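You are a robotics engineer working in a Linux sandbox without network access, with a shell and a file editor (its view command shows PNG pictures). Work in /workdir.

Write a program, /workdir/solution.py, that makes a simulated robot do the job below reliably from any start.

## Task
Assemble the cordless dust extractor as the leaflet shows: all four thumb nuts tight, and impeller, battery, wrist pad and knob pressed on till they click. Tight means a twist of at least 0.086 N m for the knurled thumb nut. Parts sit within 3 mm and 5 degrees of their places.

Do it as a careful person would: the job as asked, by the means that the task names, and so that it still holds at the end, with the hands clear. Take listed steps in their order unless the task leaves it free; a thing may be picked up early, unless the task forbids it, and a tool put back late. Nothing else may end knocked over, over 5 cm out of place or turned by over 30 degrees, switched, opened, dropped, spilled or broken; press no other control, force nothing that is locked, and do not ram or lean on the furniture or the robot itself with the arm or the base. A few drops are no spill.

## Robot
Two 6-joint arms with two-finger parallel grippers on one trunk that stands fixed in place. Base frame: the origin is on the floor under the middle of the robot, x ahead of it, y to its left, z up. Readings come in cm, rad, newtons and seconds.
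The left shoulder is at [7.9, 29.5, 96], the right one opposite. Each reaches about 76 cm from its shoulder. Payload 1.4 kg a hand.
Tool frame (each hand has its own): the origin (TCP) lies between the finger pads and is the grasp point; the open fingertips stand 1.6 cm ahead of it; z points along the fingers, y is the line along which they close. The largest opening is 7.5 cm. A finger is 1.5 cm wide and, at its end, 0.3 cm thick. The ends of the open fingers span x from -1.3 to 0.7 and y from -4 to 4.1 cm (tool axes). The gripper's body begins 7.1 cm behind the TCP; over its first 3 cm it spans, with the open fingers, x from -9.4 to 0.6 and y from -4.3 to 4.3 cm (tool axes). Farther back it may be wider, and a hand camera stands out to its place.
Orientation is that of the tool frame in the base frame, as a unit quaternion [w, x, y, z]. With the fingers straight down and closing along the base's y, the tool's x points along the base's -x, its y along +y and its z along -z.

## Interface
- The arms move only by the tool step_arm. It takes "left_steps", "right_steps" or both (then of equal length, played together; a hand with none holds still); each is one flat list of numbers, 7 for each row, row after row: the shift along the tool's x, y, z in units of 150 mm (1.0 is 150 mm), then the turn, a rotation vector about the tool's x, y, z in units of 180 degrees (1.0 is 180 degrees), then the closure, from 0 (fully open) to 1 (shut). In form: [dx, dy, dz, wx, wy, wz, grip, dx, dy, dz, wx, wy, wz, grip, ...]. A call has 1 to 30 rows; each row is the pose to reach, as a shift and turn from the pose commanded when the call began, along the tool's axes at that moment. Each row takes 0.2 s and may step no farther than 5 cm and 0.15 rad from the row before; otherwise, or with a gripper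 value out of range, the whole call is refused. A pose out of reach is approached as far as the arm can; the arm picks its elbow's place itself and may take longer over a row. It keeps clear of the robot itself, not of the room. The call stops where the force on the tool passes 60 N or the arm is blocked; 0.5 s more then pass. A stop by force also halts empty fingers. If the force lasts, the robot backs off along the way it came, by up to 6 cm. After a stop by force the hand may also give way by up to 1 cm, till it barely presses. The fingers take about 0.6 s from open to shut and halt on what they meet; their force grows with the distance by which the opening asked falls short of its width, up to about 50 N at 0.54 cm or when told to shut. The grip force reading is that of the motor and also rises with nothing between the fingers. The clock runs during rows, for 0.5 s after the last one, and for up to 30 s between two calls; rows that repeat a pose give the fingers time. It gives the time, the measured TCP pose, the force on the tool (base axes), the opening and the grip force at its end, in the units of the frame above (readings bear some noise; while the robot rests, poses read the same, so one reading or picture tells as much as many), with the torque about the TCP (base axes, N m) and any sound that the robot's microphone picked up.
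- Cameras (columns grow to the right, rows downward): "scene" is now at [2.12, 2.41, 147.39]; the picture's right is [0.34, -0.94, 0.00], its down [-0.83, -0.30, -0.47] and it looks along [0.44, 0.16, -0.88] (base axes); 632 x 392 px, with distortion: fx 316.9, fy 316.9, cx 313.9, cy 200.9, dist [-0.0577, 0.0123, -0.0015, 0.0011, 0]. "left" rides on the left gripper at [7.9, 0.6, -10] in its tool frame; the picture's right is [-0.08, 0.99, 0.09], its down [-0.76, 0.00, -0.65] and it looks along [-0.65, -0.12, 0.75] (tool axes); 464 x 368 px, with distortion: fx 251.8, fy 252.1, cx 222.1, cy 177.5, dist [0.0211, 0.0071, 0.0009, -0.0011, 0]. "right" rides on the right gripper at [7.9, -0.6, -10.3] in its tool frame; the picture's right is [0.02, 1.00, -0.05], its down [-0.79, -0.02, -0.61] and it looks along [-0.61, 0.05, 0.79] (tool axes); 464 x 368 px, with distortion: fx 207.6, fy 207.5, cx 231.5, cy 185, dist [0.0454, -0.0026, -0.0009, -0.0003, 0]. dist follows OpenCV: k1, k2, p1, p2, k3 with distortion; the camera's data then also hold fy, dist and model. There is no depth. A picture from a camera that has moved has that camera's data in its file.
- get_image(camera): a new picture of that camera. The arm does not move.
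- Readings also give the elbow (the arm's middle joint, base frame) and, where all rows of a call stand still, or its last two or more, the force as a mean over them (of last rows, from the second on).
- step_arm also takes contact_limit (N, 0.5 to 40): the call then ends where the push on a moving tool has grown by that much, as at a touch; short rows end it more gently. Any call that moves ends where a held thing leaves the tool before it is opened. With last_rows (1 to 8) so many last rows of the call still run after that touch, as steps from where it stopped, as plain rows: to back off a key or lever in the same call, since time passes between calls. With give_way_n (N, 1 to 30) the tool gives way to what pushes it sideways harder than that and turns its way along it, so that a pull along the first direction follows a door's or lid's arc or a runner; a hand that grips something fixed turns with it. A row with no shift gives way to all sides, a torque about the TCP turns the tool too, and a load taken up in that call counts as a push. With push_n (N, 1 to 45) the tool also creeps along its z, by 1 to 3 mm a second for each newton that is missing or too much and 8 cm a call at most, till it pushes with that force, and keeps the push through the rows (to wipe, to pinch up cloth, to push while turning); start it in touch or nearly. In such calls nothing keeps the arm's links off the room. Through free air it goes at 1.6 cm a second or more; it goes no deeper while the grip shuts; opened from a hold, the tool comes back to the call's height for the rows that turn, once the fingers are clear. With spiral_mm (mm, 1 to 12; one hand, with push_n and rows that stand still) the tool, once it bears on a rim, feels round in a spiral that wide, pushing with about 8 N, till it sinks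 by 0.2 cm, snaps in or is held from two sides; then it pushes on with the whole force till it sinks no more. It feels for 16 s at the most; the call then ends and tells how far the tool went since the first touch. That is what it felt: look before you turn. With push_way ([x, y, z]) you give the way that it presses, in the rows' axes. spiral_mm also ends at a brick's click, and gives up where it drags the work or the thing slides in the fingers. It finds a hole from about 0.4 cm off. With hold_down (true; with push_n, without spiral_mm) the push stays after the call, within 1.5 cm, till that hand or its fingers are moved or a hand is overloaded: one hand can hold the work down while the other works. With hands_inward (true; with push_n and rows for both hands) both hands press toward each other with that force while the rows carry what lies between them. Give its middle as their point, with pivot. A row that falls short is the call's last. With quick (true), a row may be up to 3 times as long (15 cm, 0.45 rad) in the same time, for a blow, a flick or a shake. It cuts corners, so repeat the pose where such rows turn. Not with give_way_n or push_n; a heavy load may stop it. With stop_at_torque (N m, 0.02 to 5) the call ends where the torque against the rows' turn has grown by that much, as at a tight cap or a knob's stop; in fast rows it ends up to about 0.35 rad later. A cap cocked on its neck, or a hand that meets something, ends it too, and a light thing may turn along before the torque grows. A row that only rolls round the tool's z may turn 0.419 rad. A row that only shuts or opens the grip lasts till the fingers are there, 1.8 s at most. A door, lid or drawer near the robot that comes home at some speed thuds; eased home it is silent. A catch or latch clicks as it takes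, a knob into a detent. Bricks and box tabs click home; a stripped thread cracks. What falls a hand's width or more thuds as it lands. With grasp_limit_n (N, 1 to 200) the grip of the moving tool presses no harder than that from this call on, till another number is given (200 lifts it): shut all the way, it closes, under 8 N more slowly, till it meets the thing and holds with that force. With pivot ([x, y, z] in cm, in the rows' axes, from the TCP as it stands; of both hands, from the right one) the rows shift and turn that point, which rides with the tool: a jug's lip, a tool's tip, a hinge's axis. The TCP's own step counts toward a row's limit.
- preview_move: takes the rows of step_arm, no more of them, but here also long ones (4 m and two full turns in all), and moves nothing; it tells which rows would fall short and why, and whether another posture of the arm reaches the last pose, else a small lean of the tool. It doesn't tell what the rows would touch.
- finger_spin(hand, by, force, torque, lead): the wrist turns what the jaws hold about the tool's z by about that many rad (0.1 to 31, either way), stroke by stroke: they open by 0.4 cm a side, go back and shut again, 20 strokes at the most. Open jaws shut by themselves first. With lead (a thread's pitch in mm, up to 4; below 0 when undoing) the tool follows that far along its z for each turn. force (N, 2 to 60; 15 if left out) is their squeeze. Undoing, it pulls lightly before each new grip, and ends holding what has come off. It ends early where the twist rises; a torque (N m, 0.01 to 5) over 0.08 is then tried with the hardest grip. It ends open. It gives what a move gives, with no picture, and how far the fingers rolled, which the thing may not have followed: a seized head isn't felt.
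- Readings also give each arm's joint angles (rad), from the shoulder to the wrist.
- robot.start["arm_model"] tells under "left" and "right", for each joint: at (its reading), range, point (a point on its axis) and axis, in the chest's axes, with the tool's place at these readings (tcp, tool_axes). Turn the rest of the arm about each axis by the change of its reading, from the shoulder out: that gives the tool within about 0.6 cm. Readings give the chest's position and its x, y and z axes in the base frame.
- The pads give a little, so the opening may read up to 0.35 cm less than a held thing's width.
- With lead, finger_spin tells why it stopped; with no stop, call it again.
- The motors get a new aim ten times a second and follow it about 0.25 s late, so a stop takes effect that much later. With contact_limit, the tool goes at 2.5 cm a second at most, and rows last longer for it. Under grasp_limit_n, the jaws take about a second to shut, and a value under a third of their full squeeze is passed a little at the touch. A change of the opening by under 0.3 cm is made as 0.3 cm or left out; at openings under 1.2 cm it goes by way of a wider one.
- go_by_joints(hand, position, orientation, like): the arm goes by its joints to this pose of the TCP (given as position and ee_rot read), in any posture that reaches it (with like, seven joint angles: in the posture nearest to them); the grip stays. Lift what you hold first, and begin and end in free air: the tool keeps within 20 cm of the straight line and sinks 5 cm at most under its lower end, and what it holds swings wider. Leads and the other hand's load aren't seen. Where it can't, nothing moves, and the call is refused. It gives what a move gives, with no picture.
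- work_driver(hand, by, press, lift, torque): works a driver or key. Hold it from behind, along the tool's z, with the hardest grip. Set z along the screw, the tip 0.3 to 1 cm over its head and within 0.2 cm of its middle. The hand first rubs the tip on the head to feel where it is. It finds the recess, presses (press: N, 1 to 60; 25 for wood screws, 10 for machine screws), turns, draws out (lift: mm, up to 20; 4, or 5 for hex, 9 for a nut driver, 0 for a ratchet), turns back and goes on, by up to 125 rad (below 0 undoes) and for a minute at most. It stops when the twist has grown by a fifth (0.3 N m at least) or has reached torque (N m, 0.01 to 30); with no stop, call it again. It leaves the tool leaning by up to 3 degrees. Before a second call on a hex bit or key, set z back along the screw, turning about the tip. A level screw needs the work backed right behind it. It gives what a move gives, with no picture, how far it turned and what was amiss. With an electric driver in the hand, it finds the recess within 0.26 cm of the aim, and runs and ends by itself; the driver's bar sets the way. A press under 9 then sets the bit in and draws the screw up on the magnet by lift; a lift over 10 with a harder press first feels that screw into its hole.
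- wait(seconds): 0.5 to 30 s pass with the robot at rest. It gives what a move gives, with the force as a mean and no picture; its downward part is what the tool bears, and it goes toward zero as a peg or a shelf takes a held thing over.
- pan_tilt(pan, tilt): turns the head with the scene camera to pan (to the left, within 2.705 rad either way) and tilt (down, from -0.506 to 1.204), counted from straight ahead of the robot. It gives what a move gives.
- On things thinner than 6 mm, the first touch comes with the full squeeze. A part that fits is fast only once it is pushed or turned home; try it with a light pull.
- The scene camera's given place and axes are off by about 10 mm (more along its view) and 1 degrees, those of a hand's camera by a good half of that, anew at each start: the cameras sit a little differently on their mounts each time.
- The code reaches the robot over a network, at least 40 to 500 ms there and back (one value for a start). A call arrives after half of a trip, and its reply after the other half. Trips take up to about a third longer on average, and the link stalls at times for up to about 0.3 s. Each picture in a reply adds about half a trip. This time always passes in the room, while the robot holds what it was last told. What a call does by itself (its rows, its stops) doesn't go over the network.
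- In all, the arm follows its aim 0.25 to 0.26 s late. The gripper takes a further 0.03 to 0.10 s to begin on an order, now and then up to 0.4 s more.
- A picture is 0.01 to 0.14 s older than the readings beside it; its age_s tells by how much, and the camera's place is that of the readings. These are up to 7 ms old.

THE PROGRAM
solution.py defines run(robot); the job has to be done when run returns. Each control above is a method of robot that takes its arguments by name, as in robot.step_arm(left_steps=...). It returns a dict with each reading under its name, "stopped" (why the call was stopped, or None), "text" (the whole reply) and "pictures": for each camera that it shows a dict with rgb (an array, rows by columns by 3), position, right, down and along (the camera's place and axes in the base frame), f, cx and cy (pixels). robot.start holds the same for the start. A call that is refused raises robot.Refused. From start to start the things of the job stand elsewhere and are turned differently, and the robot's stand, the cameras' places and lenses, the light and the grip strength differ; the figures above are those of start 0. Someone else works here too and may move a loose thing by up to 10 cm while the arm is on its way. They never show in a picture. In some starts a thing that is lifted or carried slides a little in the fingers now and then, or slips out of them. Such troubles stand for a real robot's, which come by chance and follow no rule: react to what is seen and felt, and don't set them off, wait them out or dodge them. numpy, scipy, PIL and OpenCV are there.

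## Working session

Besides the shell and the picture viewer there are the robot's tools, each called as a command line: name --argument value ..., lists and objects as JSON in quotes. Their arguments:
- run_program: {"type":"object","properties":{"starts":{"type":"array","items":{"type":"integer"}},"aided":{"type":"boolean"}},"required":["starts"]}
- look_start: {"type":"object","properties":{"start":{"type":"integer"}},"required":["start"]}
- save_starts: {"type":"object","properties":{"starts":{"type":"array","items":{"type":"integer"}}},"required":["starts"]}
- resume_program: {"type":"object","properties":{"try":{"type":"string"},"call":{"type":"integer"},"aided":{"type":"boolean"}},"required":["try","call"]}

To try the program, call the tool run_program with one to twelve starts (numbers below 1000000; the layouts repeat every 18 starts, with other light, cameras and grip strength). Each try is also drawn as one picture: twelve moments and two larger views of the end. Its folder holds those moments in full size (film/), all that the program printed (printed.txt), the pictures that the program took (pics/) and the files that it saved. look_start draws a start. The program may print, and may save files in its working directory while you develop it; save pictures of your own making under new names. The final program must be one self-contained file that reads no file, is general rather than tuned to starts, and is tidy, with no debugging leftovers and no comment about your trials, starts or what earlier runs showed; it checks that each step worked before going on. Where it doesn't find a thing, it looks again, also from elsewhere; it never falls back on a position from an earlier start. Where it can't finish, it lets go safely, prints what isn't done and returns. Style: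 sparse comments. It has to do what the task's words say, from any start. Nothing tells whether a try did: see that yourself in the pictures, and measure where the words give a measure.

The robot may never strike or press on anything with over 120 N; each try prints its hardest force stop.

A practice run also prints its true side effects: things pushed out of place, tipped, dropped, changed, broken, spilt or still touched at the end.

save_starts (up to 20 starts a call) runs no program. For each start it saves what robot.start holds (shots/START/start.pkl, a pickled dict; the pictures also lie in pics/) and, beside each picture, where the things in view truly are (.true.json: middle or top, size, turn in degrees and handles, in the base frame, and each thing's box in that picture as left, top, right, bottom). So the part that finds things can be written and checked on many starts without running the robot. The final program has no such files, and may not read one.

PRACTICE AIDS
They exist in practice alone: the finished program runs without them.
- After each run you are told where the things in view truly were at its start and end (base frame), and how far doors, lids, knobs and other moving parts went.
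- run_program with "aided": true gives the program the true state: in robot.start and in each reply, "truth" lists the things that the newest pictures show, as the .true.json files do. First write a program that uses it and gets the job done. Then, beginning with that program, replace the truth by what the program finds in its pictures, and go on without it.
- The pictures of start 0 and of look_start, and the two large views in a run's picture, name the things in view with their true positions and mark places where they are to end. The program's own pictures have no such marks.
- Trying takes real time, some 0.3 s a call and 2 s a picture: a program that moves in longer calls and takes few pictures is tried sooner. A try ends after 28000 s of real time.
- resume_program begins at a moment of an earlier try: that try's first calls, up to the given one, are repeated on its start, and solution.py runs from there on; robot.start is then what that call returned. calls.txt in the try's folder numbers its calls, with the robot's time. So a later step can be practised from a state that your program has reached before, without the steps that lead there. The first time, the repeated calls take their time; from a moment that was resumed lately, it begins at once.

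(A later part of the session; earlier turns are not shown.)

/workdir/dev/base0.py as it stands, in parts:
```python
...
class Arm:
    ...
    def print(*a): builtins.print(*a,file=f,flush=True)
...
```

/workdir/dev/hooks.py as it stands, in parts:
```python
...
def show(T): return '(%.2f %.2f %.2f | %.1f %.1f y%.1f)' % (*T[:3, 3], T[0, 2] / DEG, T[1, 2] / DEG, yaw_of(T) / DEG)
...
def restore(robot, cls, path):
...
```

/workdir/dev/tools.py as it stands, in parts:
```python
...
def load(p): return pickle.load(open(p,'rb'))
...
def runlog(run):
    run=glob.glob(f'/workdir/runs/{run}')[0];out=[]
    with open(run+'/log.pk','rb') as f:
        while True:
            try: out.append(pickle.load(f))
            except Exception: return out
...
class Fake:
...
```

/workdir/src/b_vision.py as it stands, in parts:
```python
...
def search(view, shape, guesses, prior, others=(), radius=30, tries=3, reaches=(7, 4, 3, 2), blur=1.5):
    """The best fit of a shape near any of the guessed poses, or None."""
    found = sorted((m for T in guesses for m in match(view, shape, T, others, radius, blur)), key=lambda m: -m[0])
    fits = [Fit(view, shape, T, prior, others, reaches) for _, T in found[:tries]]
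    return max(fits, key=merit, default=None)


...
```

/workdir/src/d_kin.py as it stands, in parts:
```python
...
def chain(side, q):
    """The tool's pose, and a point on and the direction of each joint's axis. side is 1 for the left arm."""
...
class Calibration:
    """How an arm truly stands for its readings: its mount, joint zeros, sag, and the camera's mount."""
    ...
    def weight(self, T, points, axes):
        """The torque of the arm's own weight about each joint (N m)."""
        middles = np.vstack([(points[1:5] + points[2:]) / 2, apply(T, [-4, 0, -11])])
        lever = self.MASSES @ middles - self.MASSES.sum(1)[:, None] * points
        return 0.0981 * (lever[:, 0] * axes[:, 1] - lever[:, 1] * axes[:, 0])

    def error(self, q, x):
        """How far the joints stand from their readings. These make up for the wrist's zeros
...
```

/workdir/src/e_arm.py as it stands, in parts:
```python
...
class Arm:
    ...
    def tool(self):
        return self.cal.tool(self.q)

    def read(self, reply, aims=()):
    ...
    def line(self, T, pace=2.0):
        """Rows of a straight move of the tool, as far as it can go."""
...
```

View /workdir/v/a.png

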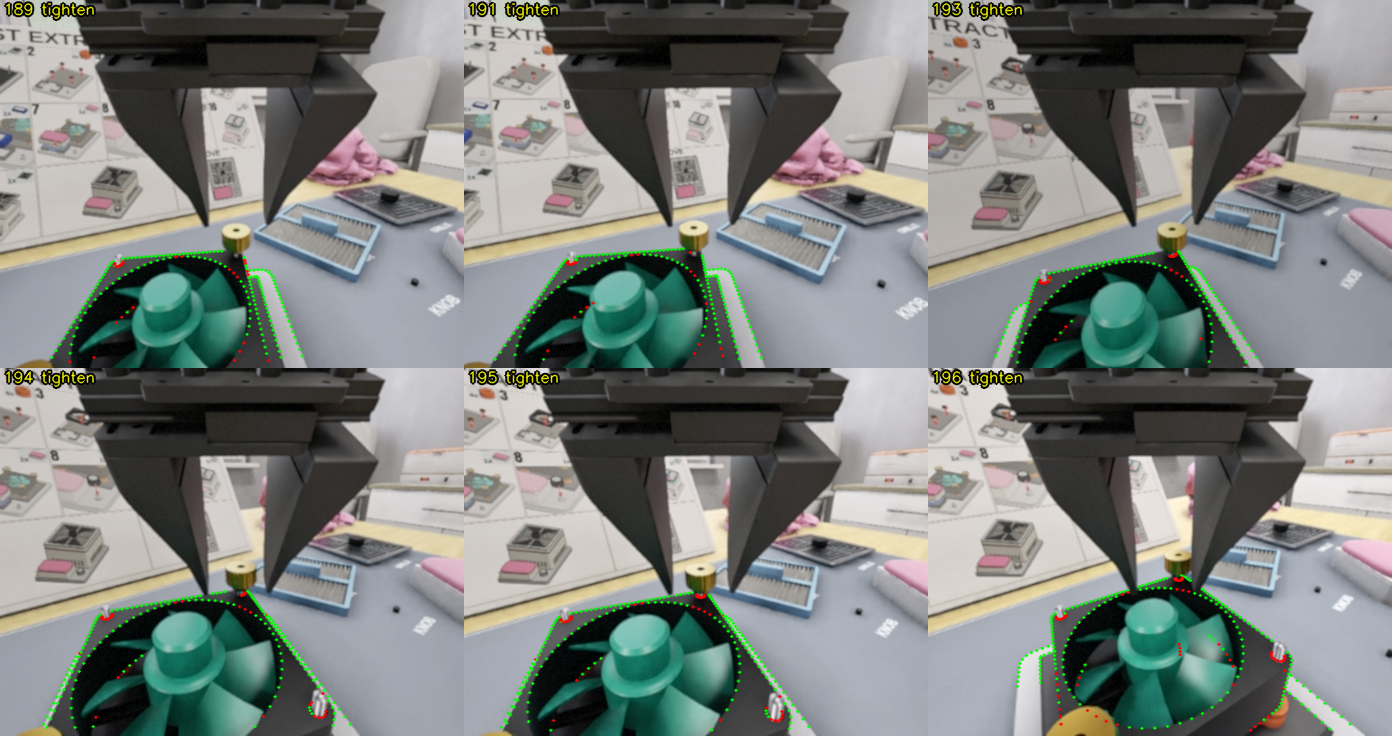

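```bash
cd /workdir; cat src/d_kin.py | sed -n 1,75p; grep -n "def dev_reply" -A14 dev/hooks.py
```

```text
# ---------------------------------------------------------------- kinematics

JOINT_LOW = np.array([-2.583, -1.536, 0.36, -1.536, 0.035, -2.059])
JOINT_HIGH = np.array([3.019, 2.059, 3.054, 1.536, 3.107, 2.059])
JOINT_SQUARE = np.array([0, 0, 1, 1, 1, 0]) * np.pi / 2
LINKS = np.array([[2, 0, 0], [0, 0, 26.4], [24.5, 0, 6], [0, 0, -7.4], [0, 0, 0], [-4.4, 0, -16.63]])
FINGERS_DOWN = np.diag([-1.0, 1.0, -1.0])


def shoulder(side):
    return np.array([6.0, 30.0 * side, 96.0])


def heading(side, point):
    return np.arctan2(*(point - shoulder(side))[1::-1])


def chain(side, q):
    """The tool's pose, and a point on and the direction of each joint's axis. side is 1 for the left arm."""
    own_axes = np.array([[0, 0, -side], [0, 1, 0], [0, 1, 0], [0, 1, 0], [side, 0, 0], [0, 0, side]], float)
    R, p, points, axes = np.eye(3), shoulder(side), [], []
    for axis, angle, link in zip(own_axes, q - JOINT_SQUARE, LINKS):
        points.append(p)
        axes.append(R @ axis)
        R = R @ rot(axis * angle)
        p = p + R @ link
    return pose(R @ FINGERS_DOWN, p), np.array(points), np.array(axes)


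def forward(side, q):
    return chain(side, q)[0]


def jacobian(side, q, point=None):
    T, points, axes = chain(side, q)
    return np.c_[np.cross(axes, (T[:3, 3] if point is None else point) - points), axes].T


def inverse(side, T, margin=0.0):
    """Joint angles for a tool pose, or None where a joint would come within margin of its end."""
    M = T[:3, :3] @ FINGERS_DOWN
    wrist = T[:3, 3] - M @ LINKS[5] - shoulder(side)
    swing = np.arctan2(wrist[1], wrist[0])
    M = rot_z(-swing) @ M
    pitch, sway, roll = np.arctan2(M[0, 2], M[2, 2]), -np.arcsin(np.clip(M[1, 2], -1, 1)), np.arctan2(M[1, 0], M[1, 1])
    out = np.hypot(*wrist[:2]) - LINKS[0, 0] - LINKS[3, 2] * np.sin(pitch)
    up = wrist[2] - LINKS[3, 2] * np.cos(pitch)
    upper, fore = norm(LINKS[1]), norm(LINKS[2])
    bend = (out * out + up * up - upper ** 2 - fore ** 2) / (2 * upper * fore)
    if abs(bend) > 1:
        return None
    bend = np.arccos(bend)
    lift = np.arctan2(out, up) - np.arctan2(fore * np.sin(bend), upper + fore * np.cos(bend))
    elbow = bend + np.arctan2(LINKS[2, 2], LINKS[2, 0])
    q = np.array([-side * swing, lift, elbow, pitch - lift - elbow + np.pi, side * sway + np.pi / 2, side * roll])
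    return q if (q > JOINT_LOW + margin).all() and (q < JOINT_HIGH - margin).all() else None


def read_joints(hand, side, reply):
    """The joint angles of a reply, made finer by its tool pose."""
    q = np.delete(np.asarray(reply[hand + "_joint angles"], float), 2)
    told = pose(from_quaternion(reply[hand + "_ee_rot"]), reply[hand + "_position"])
    weight = np.repeat([1 / 0.012, 1 / 0.0007], 3)
    A = np.vstack([jacobian(side, q) * weight[:, None], np.eye(6) / 0.00033])
    return q + np.linalg.lstsq(A, np.r_[gap(told, forward(side, q)) * weight, np.zeros(6)], rcond=None)[0]


class Calibration:
    """How an arm truly stands for its readings: its mount, joint zeros, sag, and the camera's mount."""

    USUAL = np.r_[np.zeros(13), 0.0009, 0.0003, 0.007, 0.015, 0.005, np.zeros(6)]
    SPREAD = np.r_[1.3, 1.3, 1.3, 0.005, 0.005, 0.015, 0.004, 0.008, 0.008, 0.05, 0.04, 0.045,
                   1e-4, 0.0005, 0.0007, 0.004, 0.008, 0.005, [0.6] * 3, [0.008] * 3]
    UNSTEADY = np.array([1.5, 0.9, 0.8, 1.5, 1.8, 1.8]) * 1e-3
    MASSES = np.triu(np.tile([1.47, 0.98, 0.47, 0.4, 0.7], (6, 1)), -1)
11:def dev_reply(arm, r):
12-    DEV['clock'] = r['clock']
13-    if time.time() > DEV.get('deadline', 1e99): raise SystemError('dev deadline')
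14-    odd = {k: v for k, v in r.items() if not any(u in k for u in USUAL_KEYS)}
15-    if odd or r['stopped']: say('  !!', arm.hand, r['stopped'], odd)
16-    keep('reply', hand=arm.hand, aim=arm.aim, motor=arm.motor, q=arm.q, tool=arm.tool, r={k: v for k, v in r.items() if k not in ('truth', 'pictures')})
17-def dev_view(arm, view, r):
18-    view.n = DEV['n']; DEV['n'] += 1; DEV['truth'] = view.truth = r.get('truth')
19-    name = arm.hand if arm else 'scene'
20-    pic = dict(r['pictures'][name]); pic['rgb'] = cv2.imencode('.png', pic['rgb'])[1]
21-    keep('view', n=view.n, hand=name, pic=pic, T=view.T, truth=view.truth, **(dict(q=view.q, tool=view.tool, width=view.width, x=arm.cal.x, told=arm.cal.told_mount, creep=gap(view.given, forward(arm.side, arm.motor) @ arm.cal.told_mount)) if arm else {}))
22-def truth_of(name, truth=None): return [t for t in (truth or DEV['truth'] or []) if name in t['name']]
23-def tpose(t): return pose(rot_z(t['yaw'] * DEG), [*t['centre'][:2], t['foot_top_z'][0]])
24-def show(T): return '(%.2f %.2f %.2f | %.1f %.1f y%.1f)' % (*T[:3, 3], T[0, 2] / DEG, T[1, 2] / DEG, yaw_of(T) / DEG)
25-def showgap(e): return '[%.1f %.1f %.1f mm | %.1f %.1f %.1f]' % (*e[:3] * 10, *e[3:] / DEG)
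```

```bash
cd /workdir; sed -n 75,154p src/d_kin.py; cat > /tmp/lag.py <<'E'
exec(open('/workdir/dev/tools.py').read())
import pickle
D={}
for s in [127,128,129,131,133,135,136,138,140]:
    L=[]
    with open(f'runs/036_start{s}/log.pk','rb') as f:
        while True:
            try: d=pickle.load(f)
            except Exception: break
            if d['kind']=='reply': L.append(dict(hand=d['hand'],aim=d['aim'],motor=d['motor'],clock=d['clock'],tag=d['tag'],w=d['r'][d['hand']+'_grip_width'],g=d['r'][d['hand']+'_grasp_force']))
    D[s]=L
pickle.dump(D,open('/tmp/lag.pk','wb'))
E
python3 /tmp/lag.py; python3 -c "import matplotlib; print(matplotlib.__version__)"
```

```text
    MASSES = np.triu(np.tile([1.47, 0.98, 0.47, 0.4, 0.7], (6, 1)), -1)

    def __init__(self, side, mount):
        self.side, self.told_mount, self.x = side, mount, self.USUAL.copy()
        self.sightings, self.finger_fits = [], []

    @property
    def mount(self):
        return nudge(self.told_mount, self.x[18:])

    @property
    def base(self):
        return nudge(shift(*shoulder(self.side)), self.x[:6]) @ shift(*-shoulder(self.side))

    def weight(self, T, points, axes):
        """The torque of the arm's own weight about each joint (N m)."""
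        middles = np.vstack([(points[1:5] + points[2:]) / 2, apply(T, [-4, 0, -11])])
        lever = self.MASSES @ middles - self.MASSES.sum(1)[:, None] * points
        return 0.0981 * (lever[:, 0] * axes[:, 1] - lever[:, 1] * axes[:, 0])

    def error(self, q, x):
        """How far the joints stand from their readings. These make up for the wrist's zeros
        by a shift of the whole arm, which fades as the arm stretches."""
        T, points, axes = chain(self.side, q)
        pitch, sway = x[9], self.side * (x[11] / 4 - x[10])
        shifted = np.linalg.solve(np.c_[np.cross(axes, points[0] - points), axes].T,
                                  [23 * pitch, 5 * sway, -0.24 - 2 * pitch, 0, -0.016, 0.3 * sway])
        return x[6:12] + x[12:18] * self.weight(T, points, axes) + shifted * min(1, 0.15 / abs(shifted).max())

    def tool(self, q):
        return self.base @ forward(self.side, q + self.error(q, self.x))

    def joints(self, T, margin=0.0):
        """The readings at which the tool truly has the pose T, or None."""
        true = inverse(self.side, inv(self.base) @ T, -0.15)
        if true is None or true[2] < JOINT_LOW[2] + margin:
            return None
        q = true - self.x[6:12]
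        for _ in range(8):
            q, before = np.clip(true - self.error(q, self.x), JOINT_LOW, JOINT_HIGH), q
            if abs(q - before).max() < 0.001 + margin / 8:
                break
        return q if (q > JOINT_LOW + margin).all() and (q < JOINT_HIGH - margin).all() else None

    def effect(self, q, point):
        """How a thing that the camera sees at point seems to move with each parameter."""
        def about(origin):
            return np.block([[np.eye(3), np.cross(point - origin, np.eye(3))], [np.zeros((3, 3)), np.eye(3)]])
        T, error = self.tool(q), self.error(q, self.x)
        slopes = [(self.error(q, self.x + step) - error) / 1e-5 for step in 1e-5 * np.eye(24)[6:18]]
        camera = about((T @ self.mount)[:3, 3]) @ np.kron(np.eye(2), T[:3, :3])
        return np.hstack([about(shoulder(self.side)), jacobian(self.side, q + error, point) @ np.transpose(slopes), camera])

    def wobble(self, q, point):
        J = jacobian(self.side, q, point) * self.UNSTEADY
        return J @ J.T + np.diag([0.02 ** 2] * 3 + [0.001 ** 2] * 3)

    def add(self, q, view, fit, known):
        """Notes that a thing whose pose is known was seen as fit."""
        cov = np.linalg.inv(fit.info / 4 + spread(3, 3, 20, 20)) + self.wobble(q, known[:3, 3])
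        self.sightings.append((q, inv(view.T) @ fit.T, np.linalg.inv(cov), known))

    def solve(self, rounds=3):
        for step in range(rounds):
            H = np.diag(self.SPREAD ** -2.0)
            g = H @ (self.USUAL - self.x)
            for q, seen, info, known in self.sightings:
                T = self.tool(q) @ self.mount @ seen
                A, miss = self.effect(q, T[:3, 3]), gap(known, T)
                trust = 1 / (1 + miss @ info @ miss / 30) if step else 1
                H += trust * A.T @ info @ A
                g += trust * A.T @ info @ miss
            for seen, info in self.finger_fits:
                T, A = self.mount @ seen, np.eye(6)
                A[:3, 3:] = np.cross(T[:3, 3] - self.mount[:3, 3], np.eye(3))
                H[18:, 18:] += A.T @ info @ A
                g[18:] += A.T @ info @ gap(np.eye(4), T)
            self.x = self.x + np.linalg.solve(H, g)

Traceback (most recent call last):
  File "<string>", line 1, in <module>
    import matplotlib; print(matplotlib.__version__)
    ^^^^^^^^^^^^^^^^^
ModuleNotFoundError: No module named 'matplotlib'
```

```bash
cd /workdir; cat > /tmp/lag2.py <<'E'
exec(open('/workdir/dev/tools.py').read())
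import pickle,sys
D=pickle.load(open('/tmp/lag.pk','rb'))
j=int(sys.argv[1])
ims=[]
for s,L in D.items():
  for hand,side in (('left',1),('right',-1)):
    R=[d for d in L if d['hand']==hand]
    c=Calibration(side,np.eye(4))
    im=np.full((200,230,3),255,np.uint8)
    cv2.line(im,(0,100),(230,100),(200,200,200)); 
    for k in (-40,-20,20,40): cv2.line(im,(0,100-int(k*1.2)),(230,100-int(k*1.2)),(235,235,235))
    for a,b in zip(R,R[1:]):
        d=b['motor'][j]-a['motor'][j]
        if abs(d)<0.025: continue
        w=c.weight(*chain(side,b['motor']))[j]
        x=b['motor'][2]*80 if len(sys.argv)>2 else w*(18 if j==1 else 30 if j==2 else 60)+(0 if j<3 else 115)
        cv2.circle(im,(int(x),int(100-1200*(b['aim'][j]-b['motor'][j]))),1,(255,0,0) if d>0 else (0,0,255),-1)
    cv2.putText(im,f'{s}{hand[0]}',(2,14),0,.5,(0,0,0))
    ims.append(im)
cv2.imwrite('v/a.png',np.vstack([np.hstack(ims[k:k+6]) for k in range(0,18,6)]))
E
python3 /tmp/lag2.py 2; cp v/a.png v/b.png;  python3 /tmp/lag2.py 2 q
```

```text
(no output)
```

View /workdir/v/b.png

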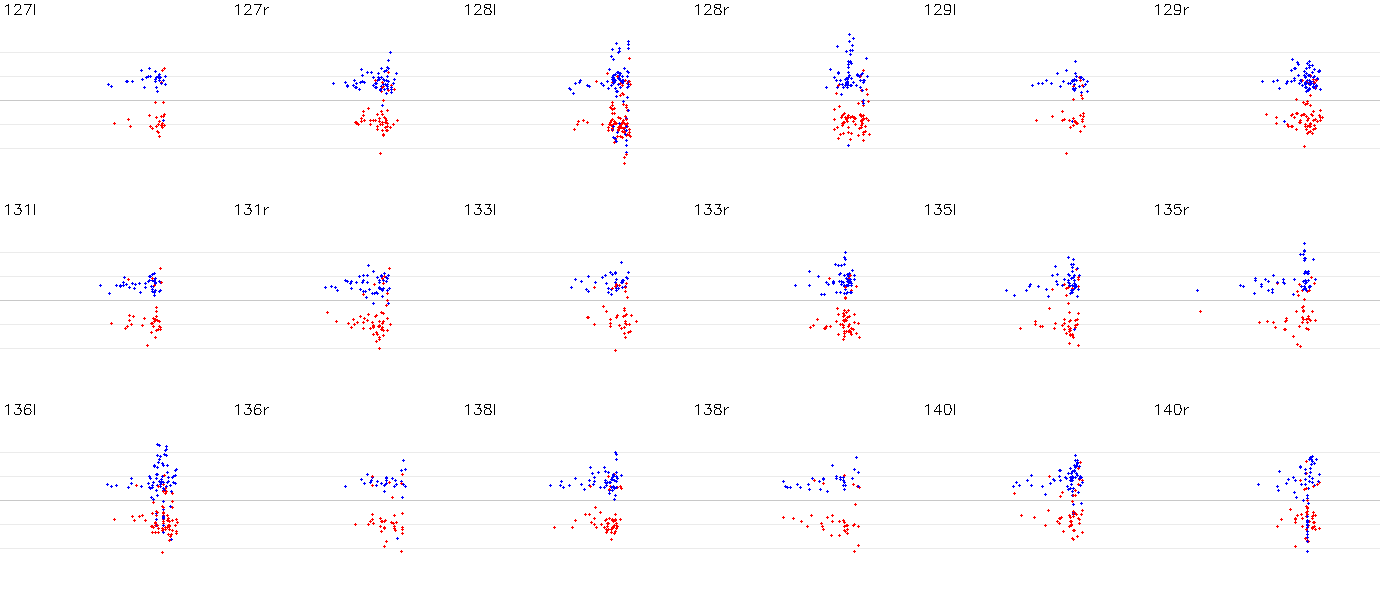

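View /workdir/v/a.png

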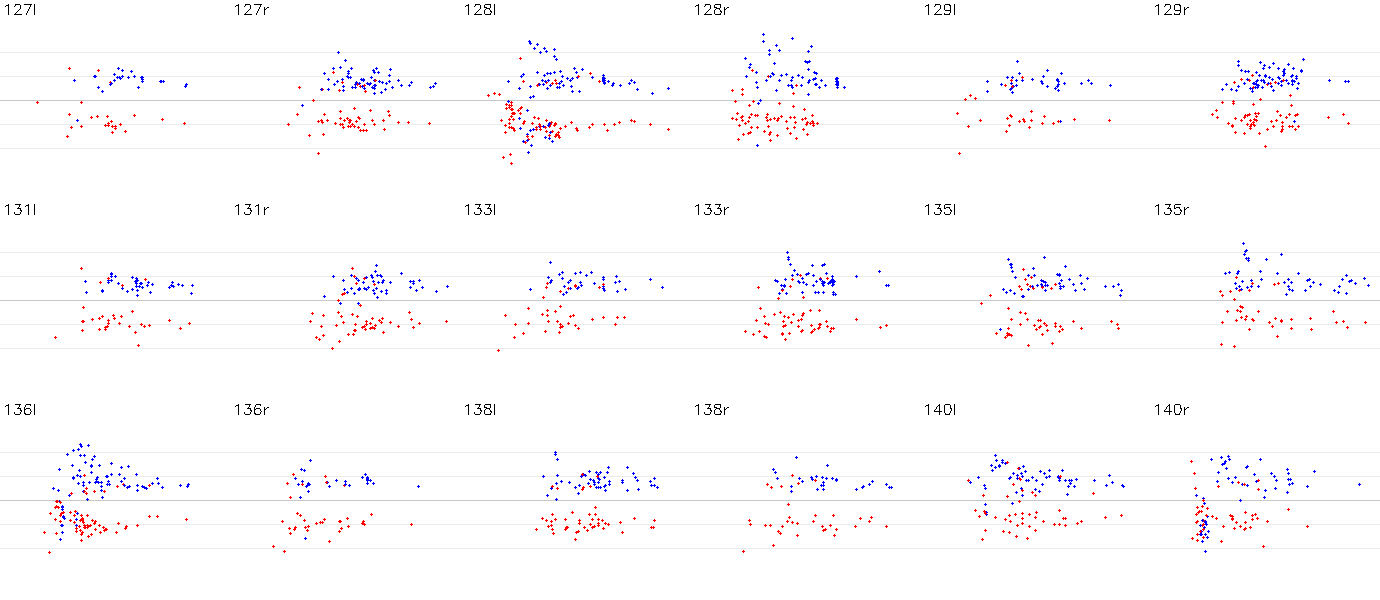

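```bash
cd /workdir; cat > /tmp/t1.py <<'E'
exec(open('/workdir/dev/tools.py').read())
import pickle
D=pickle.load(open('/tmp/lag.pk','rb'))[128]
job=restore(Fake(),Job,'036_start128/cp_s07')
arm=job.arms[0]
print(arm.hand, arm.cal.x.round(3))
for d in D:
    if 1176<d['clock']<1187 or 1243<d['clock']<1269:
        print(d['clock'],d['aim'].round(3),d['motor'].round(3),show(arm.cal.tool(d['motor'])),show(arm.cal.tool(d['aim'])), arm.cal.error(d['motor'],arm.cal.x).round(3))
E
python3 /tmp/t1.py; dev/rp 036_start128 1225 1269
```

```text
left [-0.57  0.36  2.07 -0.    0.   -0.    0.   -0.   -0.01 -0.04  0.03 -0.01  0.    0.    0.    0.01  0.02  0.01 -0.75 -0.01  0.6  -0.    0.   -0.  ]
1176.8 [-0.69  0.1   1.8   1.19  1.54 -0.06] [-0.69  0.1   1.8   1.19  1.54 -0.07] (25.89 48.01 98.01 | 5.3 3.8 y36.1) (25.97 48.06 98.01 | 5.4 3.9 y37.6) [-0.01 -0.04  0.04 -0.05  0.02 -0.03]
1181.6 [0.58 1.22 0.5  1.11 1.94 0.82] [0.57 1.18 0.55 1.11 1.93 0.8 ] (54.06 1.78 86.94 | 27.7 7.9 y16.0) (54.54 1.26 86.12 | 28.3 8.3 y15.7) [ 0.02 -0.08  0.14 -0.12  0.04 -0.  ]
1183.8 [0.55 1.23 0.61 1.03 1.91 0.77] [0.56 1.2  0.61 1.05 1.92 0.79] (53.85 2.66 83.99 | 25.9 8.7 y21.6) (54.09 2.84 82.67 | 25.5 8.5 y21.8) [ 0.02 -0.08  0.14 -0.12  0.04 -0.  ]
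1186.0 [0.56 1.2  0.61 1.05 1.92 0.79] [0.56 1.2  0.61 1.05 1.92 0.77] (53.79 2.38 84.08 | 26.3 8.5 y21.6) (53.85 2.66 83.99 | 25.9 8.7 y21.6) [ 0.02 -0.08  0.14 -0.12  0.04 -0.  ]
1245.3 [0.55 1.11 0.77 0.89 1.84 0.59] [0.55 1.11 0.76 0.89 1.83 0.59] (54.37 2.00 84.76 | 28.2 2.3 y4.6) (54.38 2.08 84.72 | 28.2 2.5 y5.6) [ 0.03 -0.06  0.11 -0.1   0.04 -0.  ]
1248.9 [ 0.42  1.25  0.55  1.09  1.12 -0.81] [ 0.42  1.21  0.57  1.06  1.15 -0.78] (54.99 3.27 84.65 | 7.4 -27.0 y-75.5) (54.39 3.31 82.93 | 4.5 -27.3 y-86.1) [ 0.02 -0.07  0.14 -0.12  0.04 -0.  ]
1250.2 [ 0.42  1.21  0.57  1.06  1.15 -0.78] [ 0.43  1.21  0.57  1.06  1.15 -0.78] (54.98 3.19 84.70 | 7.4 -27.1 y-75.5) (54.99 3.27 84.65 | 7.4 -27.0 y-75.5) [ 0.02 -0.07  0.14 -0.12  0.04 -0.  ]
1253.8 [0.56 1.15 0.73 0.91 1.86 0.61] [0.55 1.12 0.75 0.9  1.84 0.59] (54.45 1.92 84.83 | 28.4 2.6 y5.5) (54.17 1.74 83.94 | 28.0 3.8 y9.8) [ 0.03 -0.06  0.12 -0.1   0.04 -0.  ]
1256.3 [0.55 1.12 0.75 0.9  1.84 0.59] [0.55 1.12 0.75 0.9  1.84 0.59] (54.40 2.02 84.83 | 28.2 2.8 y6.2) (54.45 1.92 84.83 | 28.4 2.6 y5.5) [ 0.03 -0.06  0.12 -0.1   0.04 -0.  ]
1259.9 [ 0.42  1.25  0.54  1.09  1.12 -0.81] [ 0.42  1.21  0.57  1.06  1.15 -0.78] (55.05 3.27 84.75 | 7.4 -27.2 y-75.4) (54.48 3.39 82.95 | 4.6 -27.4 y-85.9) [ 0.02 -0.07  0.14 -0.12  0.04 -0.  ]
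1261.2 [ 0.42  1.21  0.57  1.06  1.15 -0.78] [ 0.42  1.22  0.55  1.08  1.14 -0.79] (54.97 3.25 84.32 | 6.7 -27.2 y-77.9) (55.05 3.27 84.75 | 7.4 -27.2 y-75.4) [ 0.01 -0.07  0.14 -0.12  0.04 -0.  ]
1264.8 [0.56 1.15 0.73 0.9  1.86 0.61] [0.55 1.11 0.76 0.95 1.83 0.58] (53.03 2.44 84.60 | 25.7 3.7 y13.0) (54.25 1.80 83.97 | 28.1 3.8 y9.7) [ 0.03 -0.06  0.11 -0.1   0.04  0.  ]
1268.2 [0.55 1.11 0.76 0.95 1.83 0.58] [0.56 1.11 0.76 0.94 1.81 0.58] (52.97 1.96 84.61 | 25.6 2.5 y7.8) (53.03 2.44 84.60 | 25.7 3.7 y13.0) [ 0.03 -0.06  0.11 -0.1   0.04  0.  ]
1225.2 a-m 9 21 -9 -22 15 13 F -7 5 0 w 3.23 0.0 (54.48 2.51 86.68 | 28.4 2.7 y5.5) 
1227.1 a-m 7 26 19 -15 12 12 F 2 -1 2 w 3.23 0.1 (54.77 1.89 85.29 | 29.2 2.2 y3.5) 
1229.2 a-m 1 -3 7 -7 -7 0 F -2 1 0 w 1.63 38.9 (54.81 2.00 85.31 | 29.3 2.6 y5.0) 
1231.2 a-m -9 34 49 36 -42 -21 F 4 -3 9 w 1.63 38.0 (54.70 2.26 85.10 | 29.1 -1.4 y-2.5) 
1232.9 a-m -8 36 43 46 -33 -17 F 5 -3 9 w 1.63 38.8 (54.70 2.32 85.08 | 28.5 -5.9 y-11.6) 
1234.7 a-m -9 35 46 48 -28 -17 F 6 -4 9 w 1.63 38.5 (54.73 2.40 85.08 | 27.3 -10.0 y-19.5) 
1236.7 a-m -9 33 50 49 -21 -17 F 6 -5 9 w 1.63 38.7 (54.77 2.44 85.08 | 25.4 -13.9 y-28.1) 
1238.6 a-m -9 83 18 84 -14 -18 F -5 2 9 w 1.63 38.7 (54.81 2.50 85.09 | 23.2 -17.6 y-36.5) 
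1240.2 a-m 0 -8 2 -7 7 0 F 0 1 2 w 3.23 0.1 (54.58 2.50 84.64 | 22.4 -17.6 y-38.3) 
1242.7 a-m 10 20 -6 6 20 21 F -9 7 -1 w 3.27 0.0 (54.46 2.18 84.77 | 28.2 2.5 y5.3) 
1245.3 a-m 0 0 2 -1 4 -4 F -5 2 -1 w 1.71 12.2 (54.48 2.15 84.81 | 28.3 2.4 y5.0) 
1248.9 a-m -2 45 -27 28 -29 -28 F -9 4 2 w 1.67 11.4 (54.95 3.15 84.70 | 7.4 -27.0 y-75.2) 
1250.2 a-m -1 0 0 1 2 2 F 0 0 0 w 3.19 0.0 (54.95 3.13 84.72 | 7.4 -27.0 y-75.3) 
1253.8 a-m 10 24 -15 11 19 20 F -10 7 -1 w 3.19 0.0 (54.49 2.04 84.78 | 28.2 2.6 y5.6) 
1256.3 a-m 1 1 -1 -4 -2 -3 F -3 1 0 w 1.75 13.6 (54.47 2.08 84.85 | 28.2 2.7 y5.9) 
1259.9 a-m -3 46 -27 28 -26 -24 F -11 4 1 w 1.75 14.0 (55.01 3.15 84.79 | 7.4 -27.2 y-75.2) 
1261.2 a-m -1 -18 21 -14 5 5 F 7 -3 2 w 3.23 0.5 (54.95 3.16 84.36 | 6.7 -27.1 y-77.6) 
1264.8 a-m 4 31 -23 -49 27 33 F -8 6 2 w 3.19 0.1 (53.07 2.56 84.55 | 25.6 3.7 y13.1) 
1268.2 a-m -2 3 -6 12 18 -5 F 0 -1 1 w 0.0 1.6 (53.04 2.14 84.57 | 25.6 2.7 y8.6) 
```

```bash
cd /workdir; cat src/f_room.py; grep -n "PITCHES" src/*.py | head -3
```

```text
# ---------------------------------------------------------------- the room: what is where, and ways through it

TIPS = np.array([0, 0, 1.4])
SHELF_HEIGHT = 79
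PITCHES = np.arange(-35, 41, 5) * DEG


def grip_pose(point, yaw, pitch):
    """The tool pose with the fingertips down at point, the fingers pointing outward by pitch."""
    depth = max(0.6 * np.sin(pitch), -0.4 * np.sin(pitch)) + 0.45 * np.cos(pitch)
    return pose(rot_z(yaw) @ rot([0, -pitch, 0]) @ FINGERS_DOWN, point + depth * UP) @ shift(z=-1.15)


def above(T, rise):
    """A tool pose higher by rise, and a little farther out where it is close to the robot."""
    return shift(x=np.clip(19 - T[0, 3], 0, 1.5), z=rise) @ T


def lattice(*ranges):
    return np.array(list(itertools.product(*(np.linspace(*r) for r in ranges))))


@functools.lru_cache(64)
def finger_points(opening):
    heights, points = (-7.1, -5.5, -1.3, 1.6), []
    for z in (1.6, 1.3, 1, 0.6, *np.linspace(0, -7.1, 9)):
        back, thickness = np.interp(z, heights, (-9.2, -9.2, -3.2, -0.3)), np.interp(z, heights, (2.8, 2.45, 0.76, 0.3))
        points += [(x, s * (opening / 2 + y), z) for x in np.linspace(0.64, back, round(4.2 - 0.7 * z))
                   for s in (1, -1) for y in (0, thickness)]
    return np.array(points)


# Balls (x, y, z, radius) that fill the gripper's body and its camera.
HAND = np.vstack([lattice((-8.4, -0.2, 5), (-3.2, 3.2, 4), (-7.5, -9.5, 2), (1.5, 1.5, 1)),
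                  [(8, 0, -11.6, 2.7), (4, 0, -12.5, 2.5), (-4.4, 0, -13, 4), (-4.4, 0, -17, 4.5)]])
SIGHT = np.linspace((7.9, 0, -10, 0.3), (2.4, 0, -2.2, 0.5), 8)


def packed(boxes):
    """Boxes, given as pairs of a pose and a size as in Kind, made ready for box_distances."""
    return np.array([inv(T) for T, _ in boxes]), np.array([size for _, size in boxes], float)


def box_distances(boxes, points):
    frames, sizes = boxes
    x, y, z = (frames[:, :3, :3] @ points.T + frames[:, :3, 3:]).transpose(1, 0, 2)
    hx, hy, height, corner = sizes.T[..., None]
    x, y, up = abs(x) - (hx - corner), abs(y) - (hy - corner), abs(z - height / 2) - height / 2
    return outside(outside(x, y) - corner, up)


def outside(a, b):
    """The distance from a square corner, given those from its two sides."""
    return np.where((a > 0) & (b > 0), np.sqrt(a * a + b * b), np.maximum(a, b))


# The robot's own shelf and the feet of its arms, with the berth that it gives them.
OWN_BODY = packed([(shift(z=78.9), (16.4, 45, 6.8, 0)), *((shift(6, y, 84), (5.9, 5.9, 14, 5)) for y in (30, -30))])


class Room:
    def __init__(self, robot):
        self.robot, self.sounds = robot, []
        self.arms = [Arm(robot, hand, self.sounds) for hand in ("left", "right")]
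        self.board = self.chassis = self.head = self.active = None
        self.shelf = Thing(SHELF, shift(z=SHELF_HEIGHT))
        self.things, self.last_seen, self.spoiled, self.daring = [], {}, [], 0.0

    @property
    def level(self):
        return self.board.T[2, 3] + BOARD.size[2]

    @property
    def clicked(self):
        heard = "".join(self.sounds)
        return max(heard.rfind("snap"), heard.rfind("click")) > heard.rfind("pop")

    def boxes(self, *skip):
        """The table, the board and what lies on them."""
        boxes = [(shift(z=self.board.T[2, 3] - 20), (200, 200, 20, 0))]
        for thing in (self.board, *self.things):
            if thing not in skip and thing.grip is None:
                boxes += [(thing.T @ shift(*at), size) for at, size in thing.kind.boxes or [((0, 0), thing.kind.size)]]
        return boxes

    def obstacles(self, arm, *skip):
        leaflet = self.board.T @ shift(x=17.5) @ pose(rot([0, 33 * DEG, 0])) @ shift(x=10), (10, 24, 32, 0)
        other_hand = self.rest(-arm.side) @ shift(z=-30), (11, 7, 32, 0)
        return packed([*self.boxes(*skip), leaflet, (self.shelf.T, SHELF.size), other_hand])

    def clearance(self, arm, q, opening, boxes, landing=False):
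        """Room left round the arm and its load. When landing, what lies lower than the fingertips is no matter to them."""
        T, (told, joints, _) = arm.cal.tool(q), chain(arm.side, q)
        balls, fingers = np.vstack([HAND, SIGHT]) if landing else HAND, finger_points(round(opening, 1))
        centres = np.vstack([apply(T, balls[:, :3]), np.linspace(joints[2], joints[3], 6)])
        room = (box_distances(boxes, centres) - np.r_[balls[:, 3], [5] * 6]).min()
        if told[0, 3] < 38:
            room = min(room, (box_distances(OWN_BODY, apply(told, HAND[:, :3])) - HAND[:, 3]).min(),
                       box_distances(OWN_BODY, apply(told, fingers)).min())
        points = apply(T, fingers)
        near = box_distances(boxes, T[None, :3, 3])[:, 0] < 20
        if landing:
            near &= boxes[0][:, 2] @ np.r_[points[points[:, 2].argmin()], 1] + 0.25 < boxes[1][:, 2]
        elif arm.held:
            hx, hy, height, _ = arm.held.kind.size
            n = int(hx) + 2
            points = np.vstack([points, apply(T @ arm.held.grip, lattice((-hx, hx, n), (-hy, hy, n), (0, height, 2)))])
        return box_distances((boxes[0][near], boxes[1][near]), points).min(initial=room) + landing * self.daring

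    def strain(self, arm, T, opening, boxes, rise, care=1.0, limit=np.inf):
        """How awkward it is to land the tool at T from rise above it; inf where it cannot be done or passes limit."""
        q = arm.cal.joints(T, 0.08 * care)
        if q is None:
            return np.inf
        strain = 0.1 / min(0.4, *(q - JOINT_LOW), *(JOINT_HIGH - q)) + 0.15 / (q[2] - 0.3) ** 2 + 0.15 * q[5] ** 2
        strain += (20 / norm((T[:3, 3] - shoulder(arm.side))[:2])) ** 2
        strain += 5 * sum(norm(gap(T, was)[:2]) < 2.5 and norm(gap(T, was)[3:]) < 0.4 for was in self.spoiled)
        high = arm.cal.joints(above(T, rise), 0.055 * care) if strain + 1 / 1.2 < limit else None
        if high is None:
            return np.inf
        room = self.clearance(arm, q, opening, boxes, True)
        if room > 0:
            room = min(room, self.clearance(arm, high, opening, boxes, True))
        return strain + 0.2 / (high[2] - 0.3) ** 2 + 1 / min(room, 1.2) if room > 0.12 * care ** 2 else np.inf

    def lifted(self, arm, q, height):
        """Joint angles near q with the tool at least this high over the board."""
        T = arm.cal.tool(q)
        out = unit((T[:3, 3] - shoulder(arm.side)) * [1, 1, 0])
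        for away, pitch in ((0, 0), (0, 0.15), (-3, 0.1), (3, 0.3), (0, 0.45), (6, 0.6), (9, 0.8)):
            step = np.r_[away * out + max(0, self.level + height - T[2, 3]) * UP, pitch * np.cross(out, UP)]
            raised = arm.cal.joints(nudge(T, step), 0.05)
            if raised is not None:
                return raised
        return q

    def travel(self, arm, T, opening=None):
        """Moves the tool to T through free air."""
        if arm is not self.active:
            self.park()
            self.active, arm.adrift = arm, True
        if arm.adrift:
            arm.resync()
        arm.bound_for, goal, boxes = T, arm.cal.joints(T, 0.02), self.obstacles(arm)
        if goal is None:
            raise Trouble("the place is out of reach")
        wide = arm.width if opening is None else max(arm.width, opening)
        ends = [(arm.cal.tool(q), self.clearance(arm, q, wide, boxes)) for q in (arm.q, goal)]

        def shortage(corners):
            worst = 0.0
            for q in (q for a, b in zip(corners, corners[1:]) for q in arm.sweep(a, b, 2.0)[:-2]):
                at = arm.cal.tool(q)[:3, 3]
                wanted = min(3, *(room - 0.3 + 0.2 * norm(at - end[:3, 3]) for end, room in ends))
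                worst = max(worst, wanted - self.clearance(arm, q, wide, boxes))
            return worst

        hub = arm.cal.joints(grip_pose(np.array([33, 18 * arm.side, self.level + 19]), -0.4 * arm.side, 0.3))
        routes = [[self.lifted(arm, arm.q, h), *via, self.lifted(arm, goal, h)]
                  for h, via in ((0, ()), (6, ()), (9, ()), (11, ()), (14, ()), (17, ()), (22, ()), (15, [hub]), (22, [hub]))]
        best = np.inf, None
        for route in routes:
            corners = [arm.q, *route, goal]
            best = min(best, (shortage(corners), corners), key=lambda option: option[0])
            if best[0] == 0:
                break
        short, corners = best
        say("travel", arm.hand, show(T), "short", short, "ends", ends[0][1], ends[1][1])  #dev
        if short > 2:
            raise Trouble("there is no free way")
        legs = [arm.sweep(a, b) for a, b in zip(corners, corners[1:]) if abs(a - b).max() > 0.002]
        arm.follow([q for leg in legs for q in leg] or [goal], opening)

    @staticmethod
    def rest(side):
        return grip_pose(np.array([26, 48 * side, 96]), 0.6 * side, 0.1)

    def park(self):
        if self.active:
            self.travel(self.active, self.rest(self.active.side))
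            self.active = None


src/f_room.py:5:PITCHES = np.arange(-35, 41, 5) * DEG
src/h_hands.py:158:            ways = itertools.product(self.arms, PITCHES, [hold for hold in kind.holds if not hold.lift])
src/h_hands.py:170:        return self.holds(thing, thing.T, None, itertools.product(self.arms, PITCHES, thing.kind.holds), skip)
```

```bash
cd /workdir; for s in 127 128 129 131 133 135 136 138 140; do echo "== $s"; python3 - $s <<'E'
import sys,re,numpy as np,pickle
s=int(sys.argv[1]); D=pickle.load(open('/tmp/lag.pk','rb'))[s]
cur=None;out=[]
for l in open(f'/workdir/runs/036_start{s}/out.txt'):
    w=l.split()
    if len(w)>1 and w[1]=='TIGHTEN': cur=dict(t=float(w[0]),h=w[2:],e=[],b=[],t1=float(w[0]));out.append(cur)
    elif len(w)>1 and w[1]=='stroke': cur['e'].append([float(x) for x in re.search(r'\[(.*) mm',l)[1].split()]); cur['t1']=float(w[0])
    elif len(w)>1 and w[1]=='STEP': cur=None
    elif len(w)>1 and w[1]=='base' and cur and 'hidden' not in l: cur['b'].append([float(x) for x in re.search(r'\[(.*) mm',l)[1].split()])
for c in out:
    if not c['e']: continue
    e=np.array(c['e']);b=np.array(c['b'][1:]);q=[d['motor'][2] for d in D if c['t']+15<d['clock']<=c['t1']]
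    print(c['t'],*c['h'],'n',len(e),'q2 %.2f-%.2f'%(min(q),max(q)),'end err mean',e.mean(0).round(1),'max',abs(e).max(0),'base max',abs(b).max(0))
E
done
```

```text
== 127
530.2 right 10.0 2.4 n 16 q2 1.51-1.53 end err mean [-0.3 -0.6  0. ] max [2.2 1.2 2. ] base max [0.7 0.6 1.3]
833.6 right 10.0 2.4 n 16 q2 1.59-1.60 end err mean [-0.9  0.1 -0.1] max [1.9 0.5 1.9] base max [0.5 0.8 1. ]
1143.4 right 10.0 2.4 n 16 q2 1.83-1.87 end err mean [ 0.2 -1.   0.6] max [1.5 1.4 1.7] base max [0.9 0.6 1. ]
1453.8 right 10.0 2.4 n 16 q2 1.20-1.24 end err mean [-0.5 -0.5 -1. ] max [1.4 0.9 2.6] base max [0.6 0.6 0.9]
== 128
814.8 left 15.0 2.4 n 17 q2 1.11-1.25 end err mean [ 0.2  0.3 -0.9] max [0.7 1.2 2.2] base max [0.8 0.8 0.9]
1218.3 left 30.0 1.4 n 2 q2 0.57-0.97 end err mean [-0.9  5.4 -2. ] max [1.  5.9 2.6] base max [ 1.2 15.3  0.8]
1277.7 left 30.0 1.1 n 2 q2 0.61-0.90 end err mean [-2.2  5.8 -1.2] max [ 4.7 10.7  1.3] base max [1.7 6.5 0.6]
1319.7 left 30.0 1.1 n 4 q2 0.58-0.88 end err mean [-1.3  3.9 -3.1] max [ 4.8 12.1  4.8] base max [4.5 7.7 0.8]
== 129
814.2 right 10.0 2.4 n 16 q2 1.34-1.36 end err mean [ 0.3 -0.8  0.2] max [1.2 1.3 1.5] base max [0.9 0.6 1.4]
1127.3 right 10.0 2.4 n 16 q2 1.39-1.42 end err mean [ 0.6 -1.   1.2] max [1.5 1.8 2.8] base max [1.2 0.5 1.3]
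1438.5 right 10.0 2.4 n 16 q2 1.70-1.73 end err mean [ 0.1 -1.3 -0.1] max [0.8 2.  1.8] base max [0.9 0.7 0.5]
1754.7 right 15.0 2.4 n 16 q2 1.04-1.20 end err mean [-3.8  2.4 -0.7] max [4.8 2.8 2.6] base max [2.3 1.4 1.4]
== 131
573.1 right 10.0 2.4 n 16 q2 1.42-1.46 end err mean [ 0.6 -0.7  1.2] max [1.8 1.4 3.4] base max [1.1 0.4 1.8]
952.3 right 10.0 2.4 n 16 q2 1.57-1.61 end err mean [ 0.3 -0.9  0.2] max [1.7 1.6 3.5] base max [1.8 1.6 0.8]
1325.7 right 10.0 2.4 n 16 q2 1.83-1.85 end err mean [ 0.6 -0.6  0.1] max [1.4 1.3 1.3] base max [1.5 1.1 1.1]
1727.3 right 10.0 2.4 n 16 q2 1.20-1.23 end err mean [-0.3 -0.6 -0.9] max [1.6 1.6 3.7] base max [2.3 1.8 0.8]
== 133
550.8 right 15.0 2.4 n 16 q2 1.17-1.31 end err mean [-0.9  0.3 -1.5] max [2.  1.2 2.2] base max [0.8 0.4 0.9]
934.9 left 10.0 2.4 n 16 q2 1.31-1.33 end err mean [-0.1  0.6 -0.8] max [1.4 3.3 2.5] base max [1.  1.5 1.5]
1245.0 right 10.0 2.4 n 16 q2 1.76-1.80 end err mean [ 0.5 -0.8  0.8] max [1.9 1.5 2.2] base max [1.2 0.5 1.2]
1548.0 right 15.0 2.4 n 16 q2 1.15-1.28 end err mean [-0.7  0.7 -0.1] max [1.5 1.1 2. ] base max [0.7 0.5 1.1]
== 135
465.0 right 15.0 2.4 n 16 q2 1.12-1.27 end err mean [-1.3  0.1 -0.7] max [2.3 0.8 2.9] base max [0.5 1.  0.9]
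774.7 right 15.0 2.4 n 16 q2 1.12-1.26 end err mean [-0.6 -0.5 -1.9] max [1.9 1.8 3.8] base max [0.9 0.7 0.7]
1165.3 left 15.0 2.4 n 17 q2 1.06-1.22 end err mean [-0.   0.5 -3.5] max [1.3 2.9 4.8] base max [0.6 0.7 1.1]
1588.8 left 10.0 2.4 n 16 q2 1.19-1.23 end err mean [-0.1 -0.3 -0.3] max [0.4 1.4 2.6] base max [0.9 1.  0.6]
== 136
629.7 left 10.0 2.4 n 16 q2 1.29-1.31 end err mean [-0.4 -0.6  0.7] max [1.  1.9 3.2] base max [1.4 0.6 1.8]
951.0 left 25.0 1.8 n 22 q2 0.70-1.06 end err mean [ 0.7  2.8 -2.7] max [1.5 7.4 5.8] base max [1.1 1.  1.2]
1314.4 left 20.0 2.4 n 16 q2 0.92-1.19 end err mean [ 0.7  1.7 -2. ] max [1.3 3.1 3.7] base max [1.3 0.7 0.8]
1636.0 left 15.0 2.4 n 17 q2 1.08-1.20 end err mean [ 0.3  0.9 -1.9] max [1.  2.9 4.6] base max [0.8 0.5 0.7]
== 138
496.1 left 10.0 2.4 n 16 q2 1.73-1.76 end err mean [-0.4 -2.   1. ] max [0.9 3.1 2.2] base max [1.1 0.3 1.6]
840.6 left 15.0 2.4 n 16 q2 1.13-1.26 end err mean [ 0.4 -0.1 -1.3] max [0.7 1.1 3.6] base max [0.5 0.3 0.7]
1189.9 left 10.0 2.4 n 16 q2 1.36-1.39 end err mean [-0.1 -1.3 -1. ] max [0.8 2.1 3.1] base max [0.7 0.9 1.7]
1588.2 left 10.0 2.4 n 17 q2 1.49-1.52 end err mean [-0.5 -1.4 -0.2] max [1.1 2.4 1.7] base max [1.1 0.3 1.9]
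== 140
500.9 left 10.0 2.4 n 16 q2 1.16-1.24 end err mean [0.8 0.3 0.5] max [1.4 2.5 3.2] base max [1.3 1.6 0.9]
839.4 right 20.0 2.3 n 17 q2 0.52-0.99 end err mean [-1.4  0.7 -1.4] max [3.5 2.2 4.5] base max [1.8 1.  0.9]
1147.3 left 20.0 2.4 n 18 q2 0.79-1.07 end err mean [ 0.4 -0.2 -0.6] max [1.8 3.6 3.8] base max [1.3 1.1 2.4]
1609.5 right 10.0 2.4 n 16 q2 1.17-1.22 end err mean [ 0.2 -0.8 -1. ] max [1.7 1.3 4.3] base max [1.3 1.2 0.6]Traceback (most recent call last):
  File "<stdin>", line 13, in <module>
ValueError: min() iterable argument is empty
```

```bash
cd /workdir; grep -v "^ *[0-9.]* *call" runs/036_start128/out.txt | awk '$1>=700 && $1<=722' | cut -c1-200; grep -n "knob" runs/036_start128/out.txt | cut -c1-220 | head -12; python3 - <<'E'
exec(open('/workdir/dev/tools.py').read())
V=[d for d in runlog('036_start128') if d['kind']=='view' and d['hand']=='scene']
print([(d['n'],d['clock']) for d in V])
ims=[cv2.resize(cv2.imdecode(d['pic']['rgb'],1)[:,:,::-1],None,fx=1.2,fy=1.2) for d in (V[0],V[3])]
cv2.imwrite('v/a.png',np.hstack(ims))
E
```

```text
 700.6   base 140 0.78 418 [2.6 -1.9 1.3 mm | 0.0 0.0 -0.2]
 700.6 PICK knob left (36.50 4.90 77.38 | -0.1 0.1 y-0.0) pitch 15.09 0.0
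 700.6 travel right (25.91 -47.94 97.65 | 4.7 -3.2 y-34.4) short 0.0 ends 1.53 12.12
 716.5 travel left (36.35 5.16 82.08 | 7.5 -12.9 y-59.9) short 0.0 ends 12.14 1.65
 721.5   loose 141 knob (0.24, 19, '[4.9 -0.4 2.9 mm | -0.0 0.0 -0.0]')
 721.5 TROUBLE the knob is not where it was
49:  87.9   small knob 0.58 0.97 (36.50 4.90 77.38 | -0.1 0.1 y-0.0) True
50:  87.9   small knob 0.57 0.97 (36.59 4.87 77.38 | 0.0 -0.1 y0.0) False
56:  87.9   small knob 0.13 0.67 (37.76 40.28 78.88 | 0.0 -0.0 y-111.2) True
533: 669.8 PICK knob's shaft right (47.61 -7.57 77.45 | 0.1 0.1 y-52.2) pitch 19.92 0.0
546: 700.6 PICK knob left (36.50 4.90 77.38 | -0.1 0.1 y-0.0) pitch 15.09 0.0
549: 721.5   loose 141 knob (0.24, 19, '[4.9 -0.4 2.9 mm | -0.0 0.0 -0.0]')
550: 721.5 TROUBLE the knob is not where it was
559: 730.7 PICK knob's shaft right (46.27 -6.28 77.38 | 0.0 0.0 y-57.9) pitch 20.0 0.0
817:1419.2 PICK knob's shaft right (48.81 -8.83 77.38 | 0.0 0.0 y-42.0) pitch 20.0 0.0
1185:2330.3 STEP 12 knob real 5785
1186:2330.3 SEEK knob [36.5   4.9  77.98]
1189:2340.6   small knob 0.58 1.0 (33.17 9.98 77.38 | 0.0 -0.1 y0.3) True
[(0, 5.2), (105, 502.1), (142, 730.7), (190, 1196.8), (192, 1218.3), (197, 1277.7), (201, 1319.7), (207, 1385.9), (210, 1419.2), (239, 1659.5), (241, 1693.1), (243, 1725.3), (245, 1757.6), (247, 1800.1), (251, 1854.8), (278, 2222.9), (318, 2507.8), (331, 2620.6), (334, 2645.8), (342, 2697.6)]
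```

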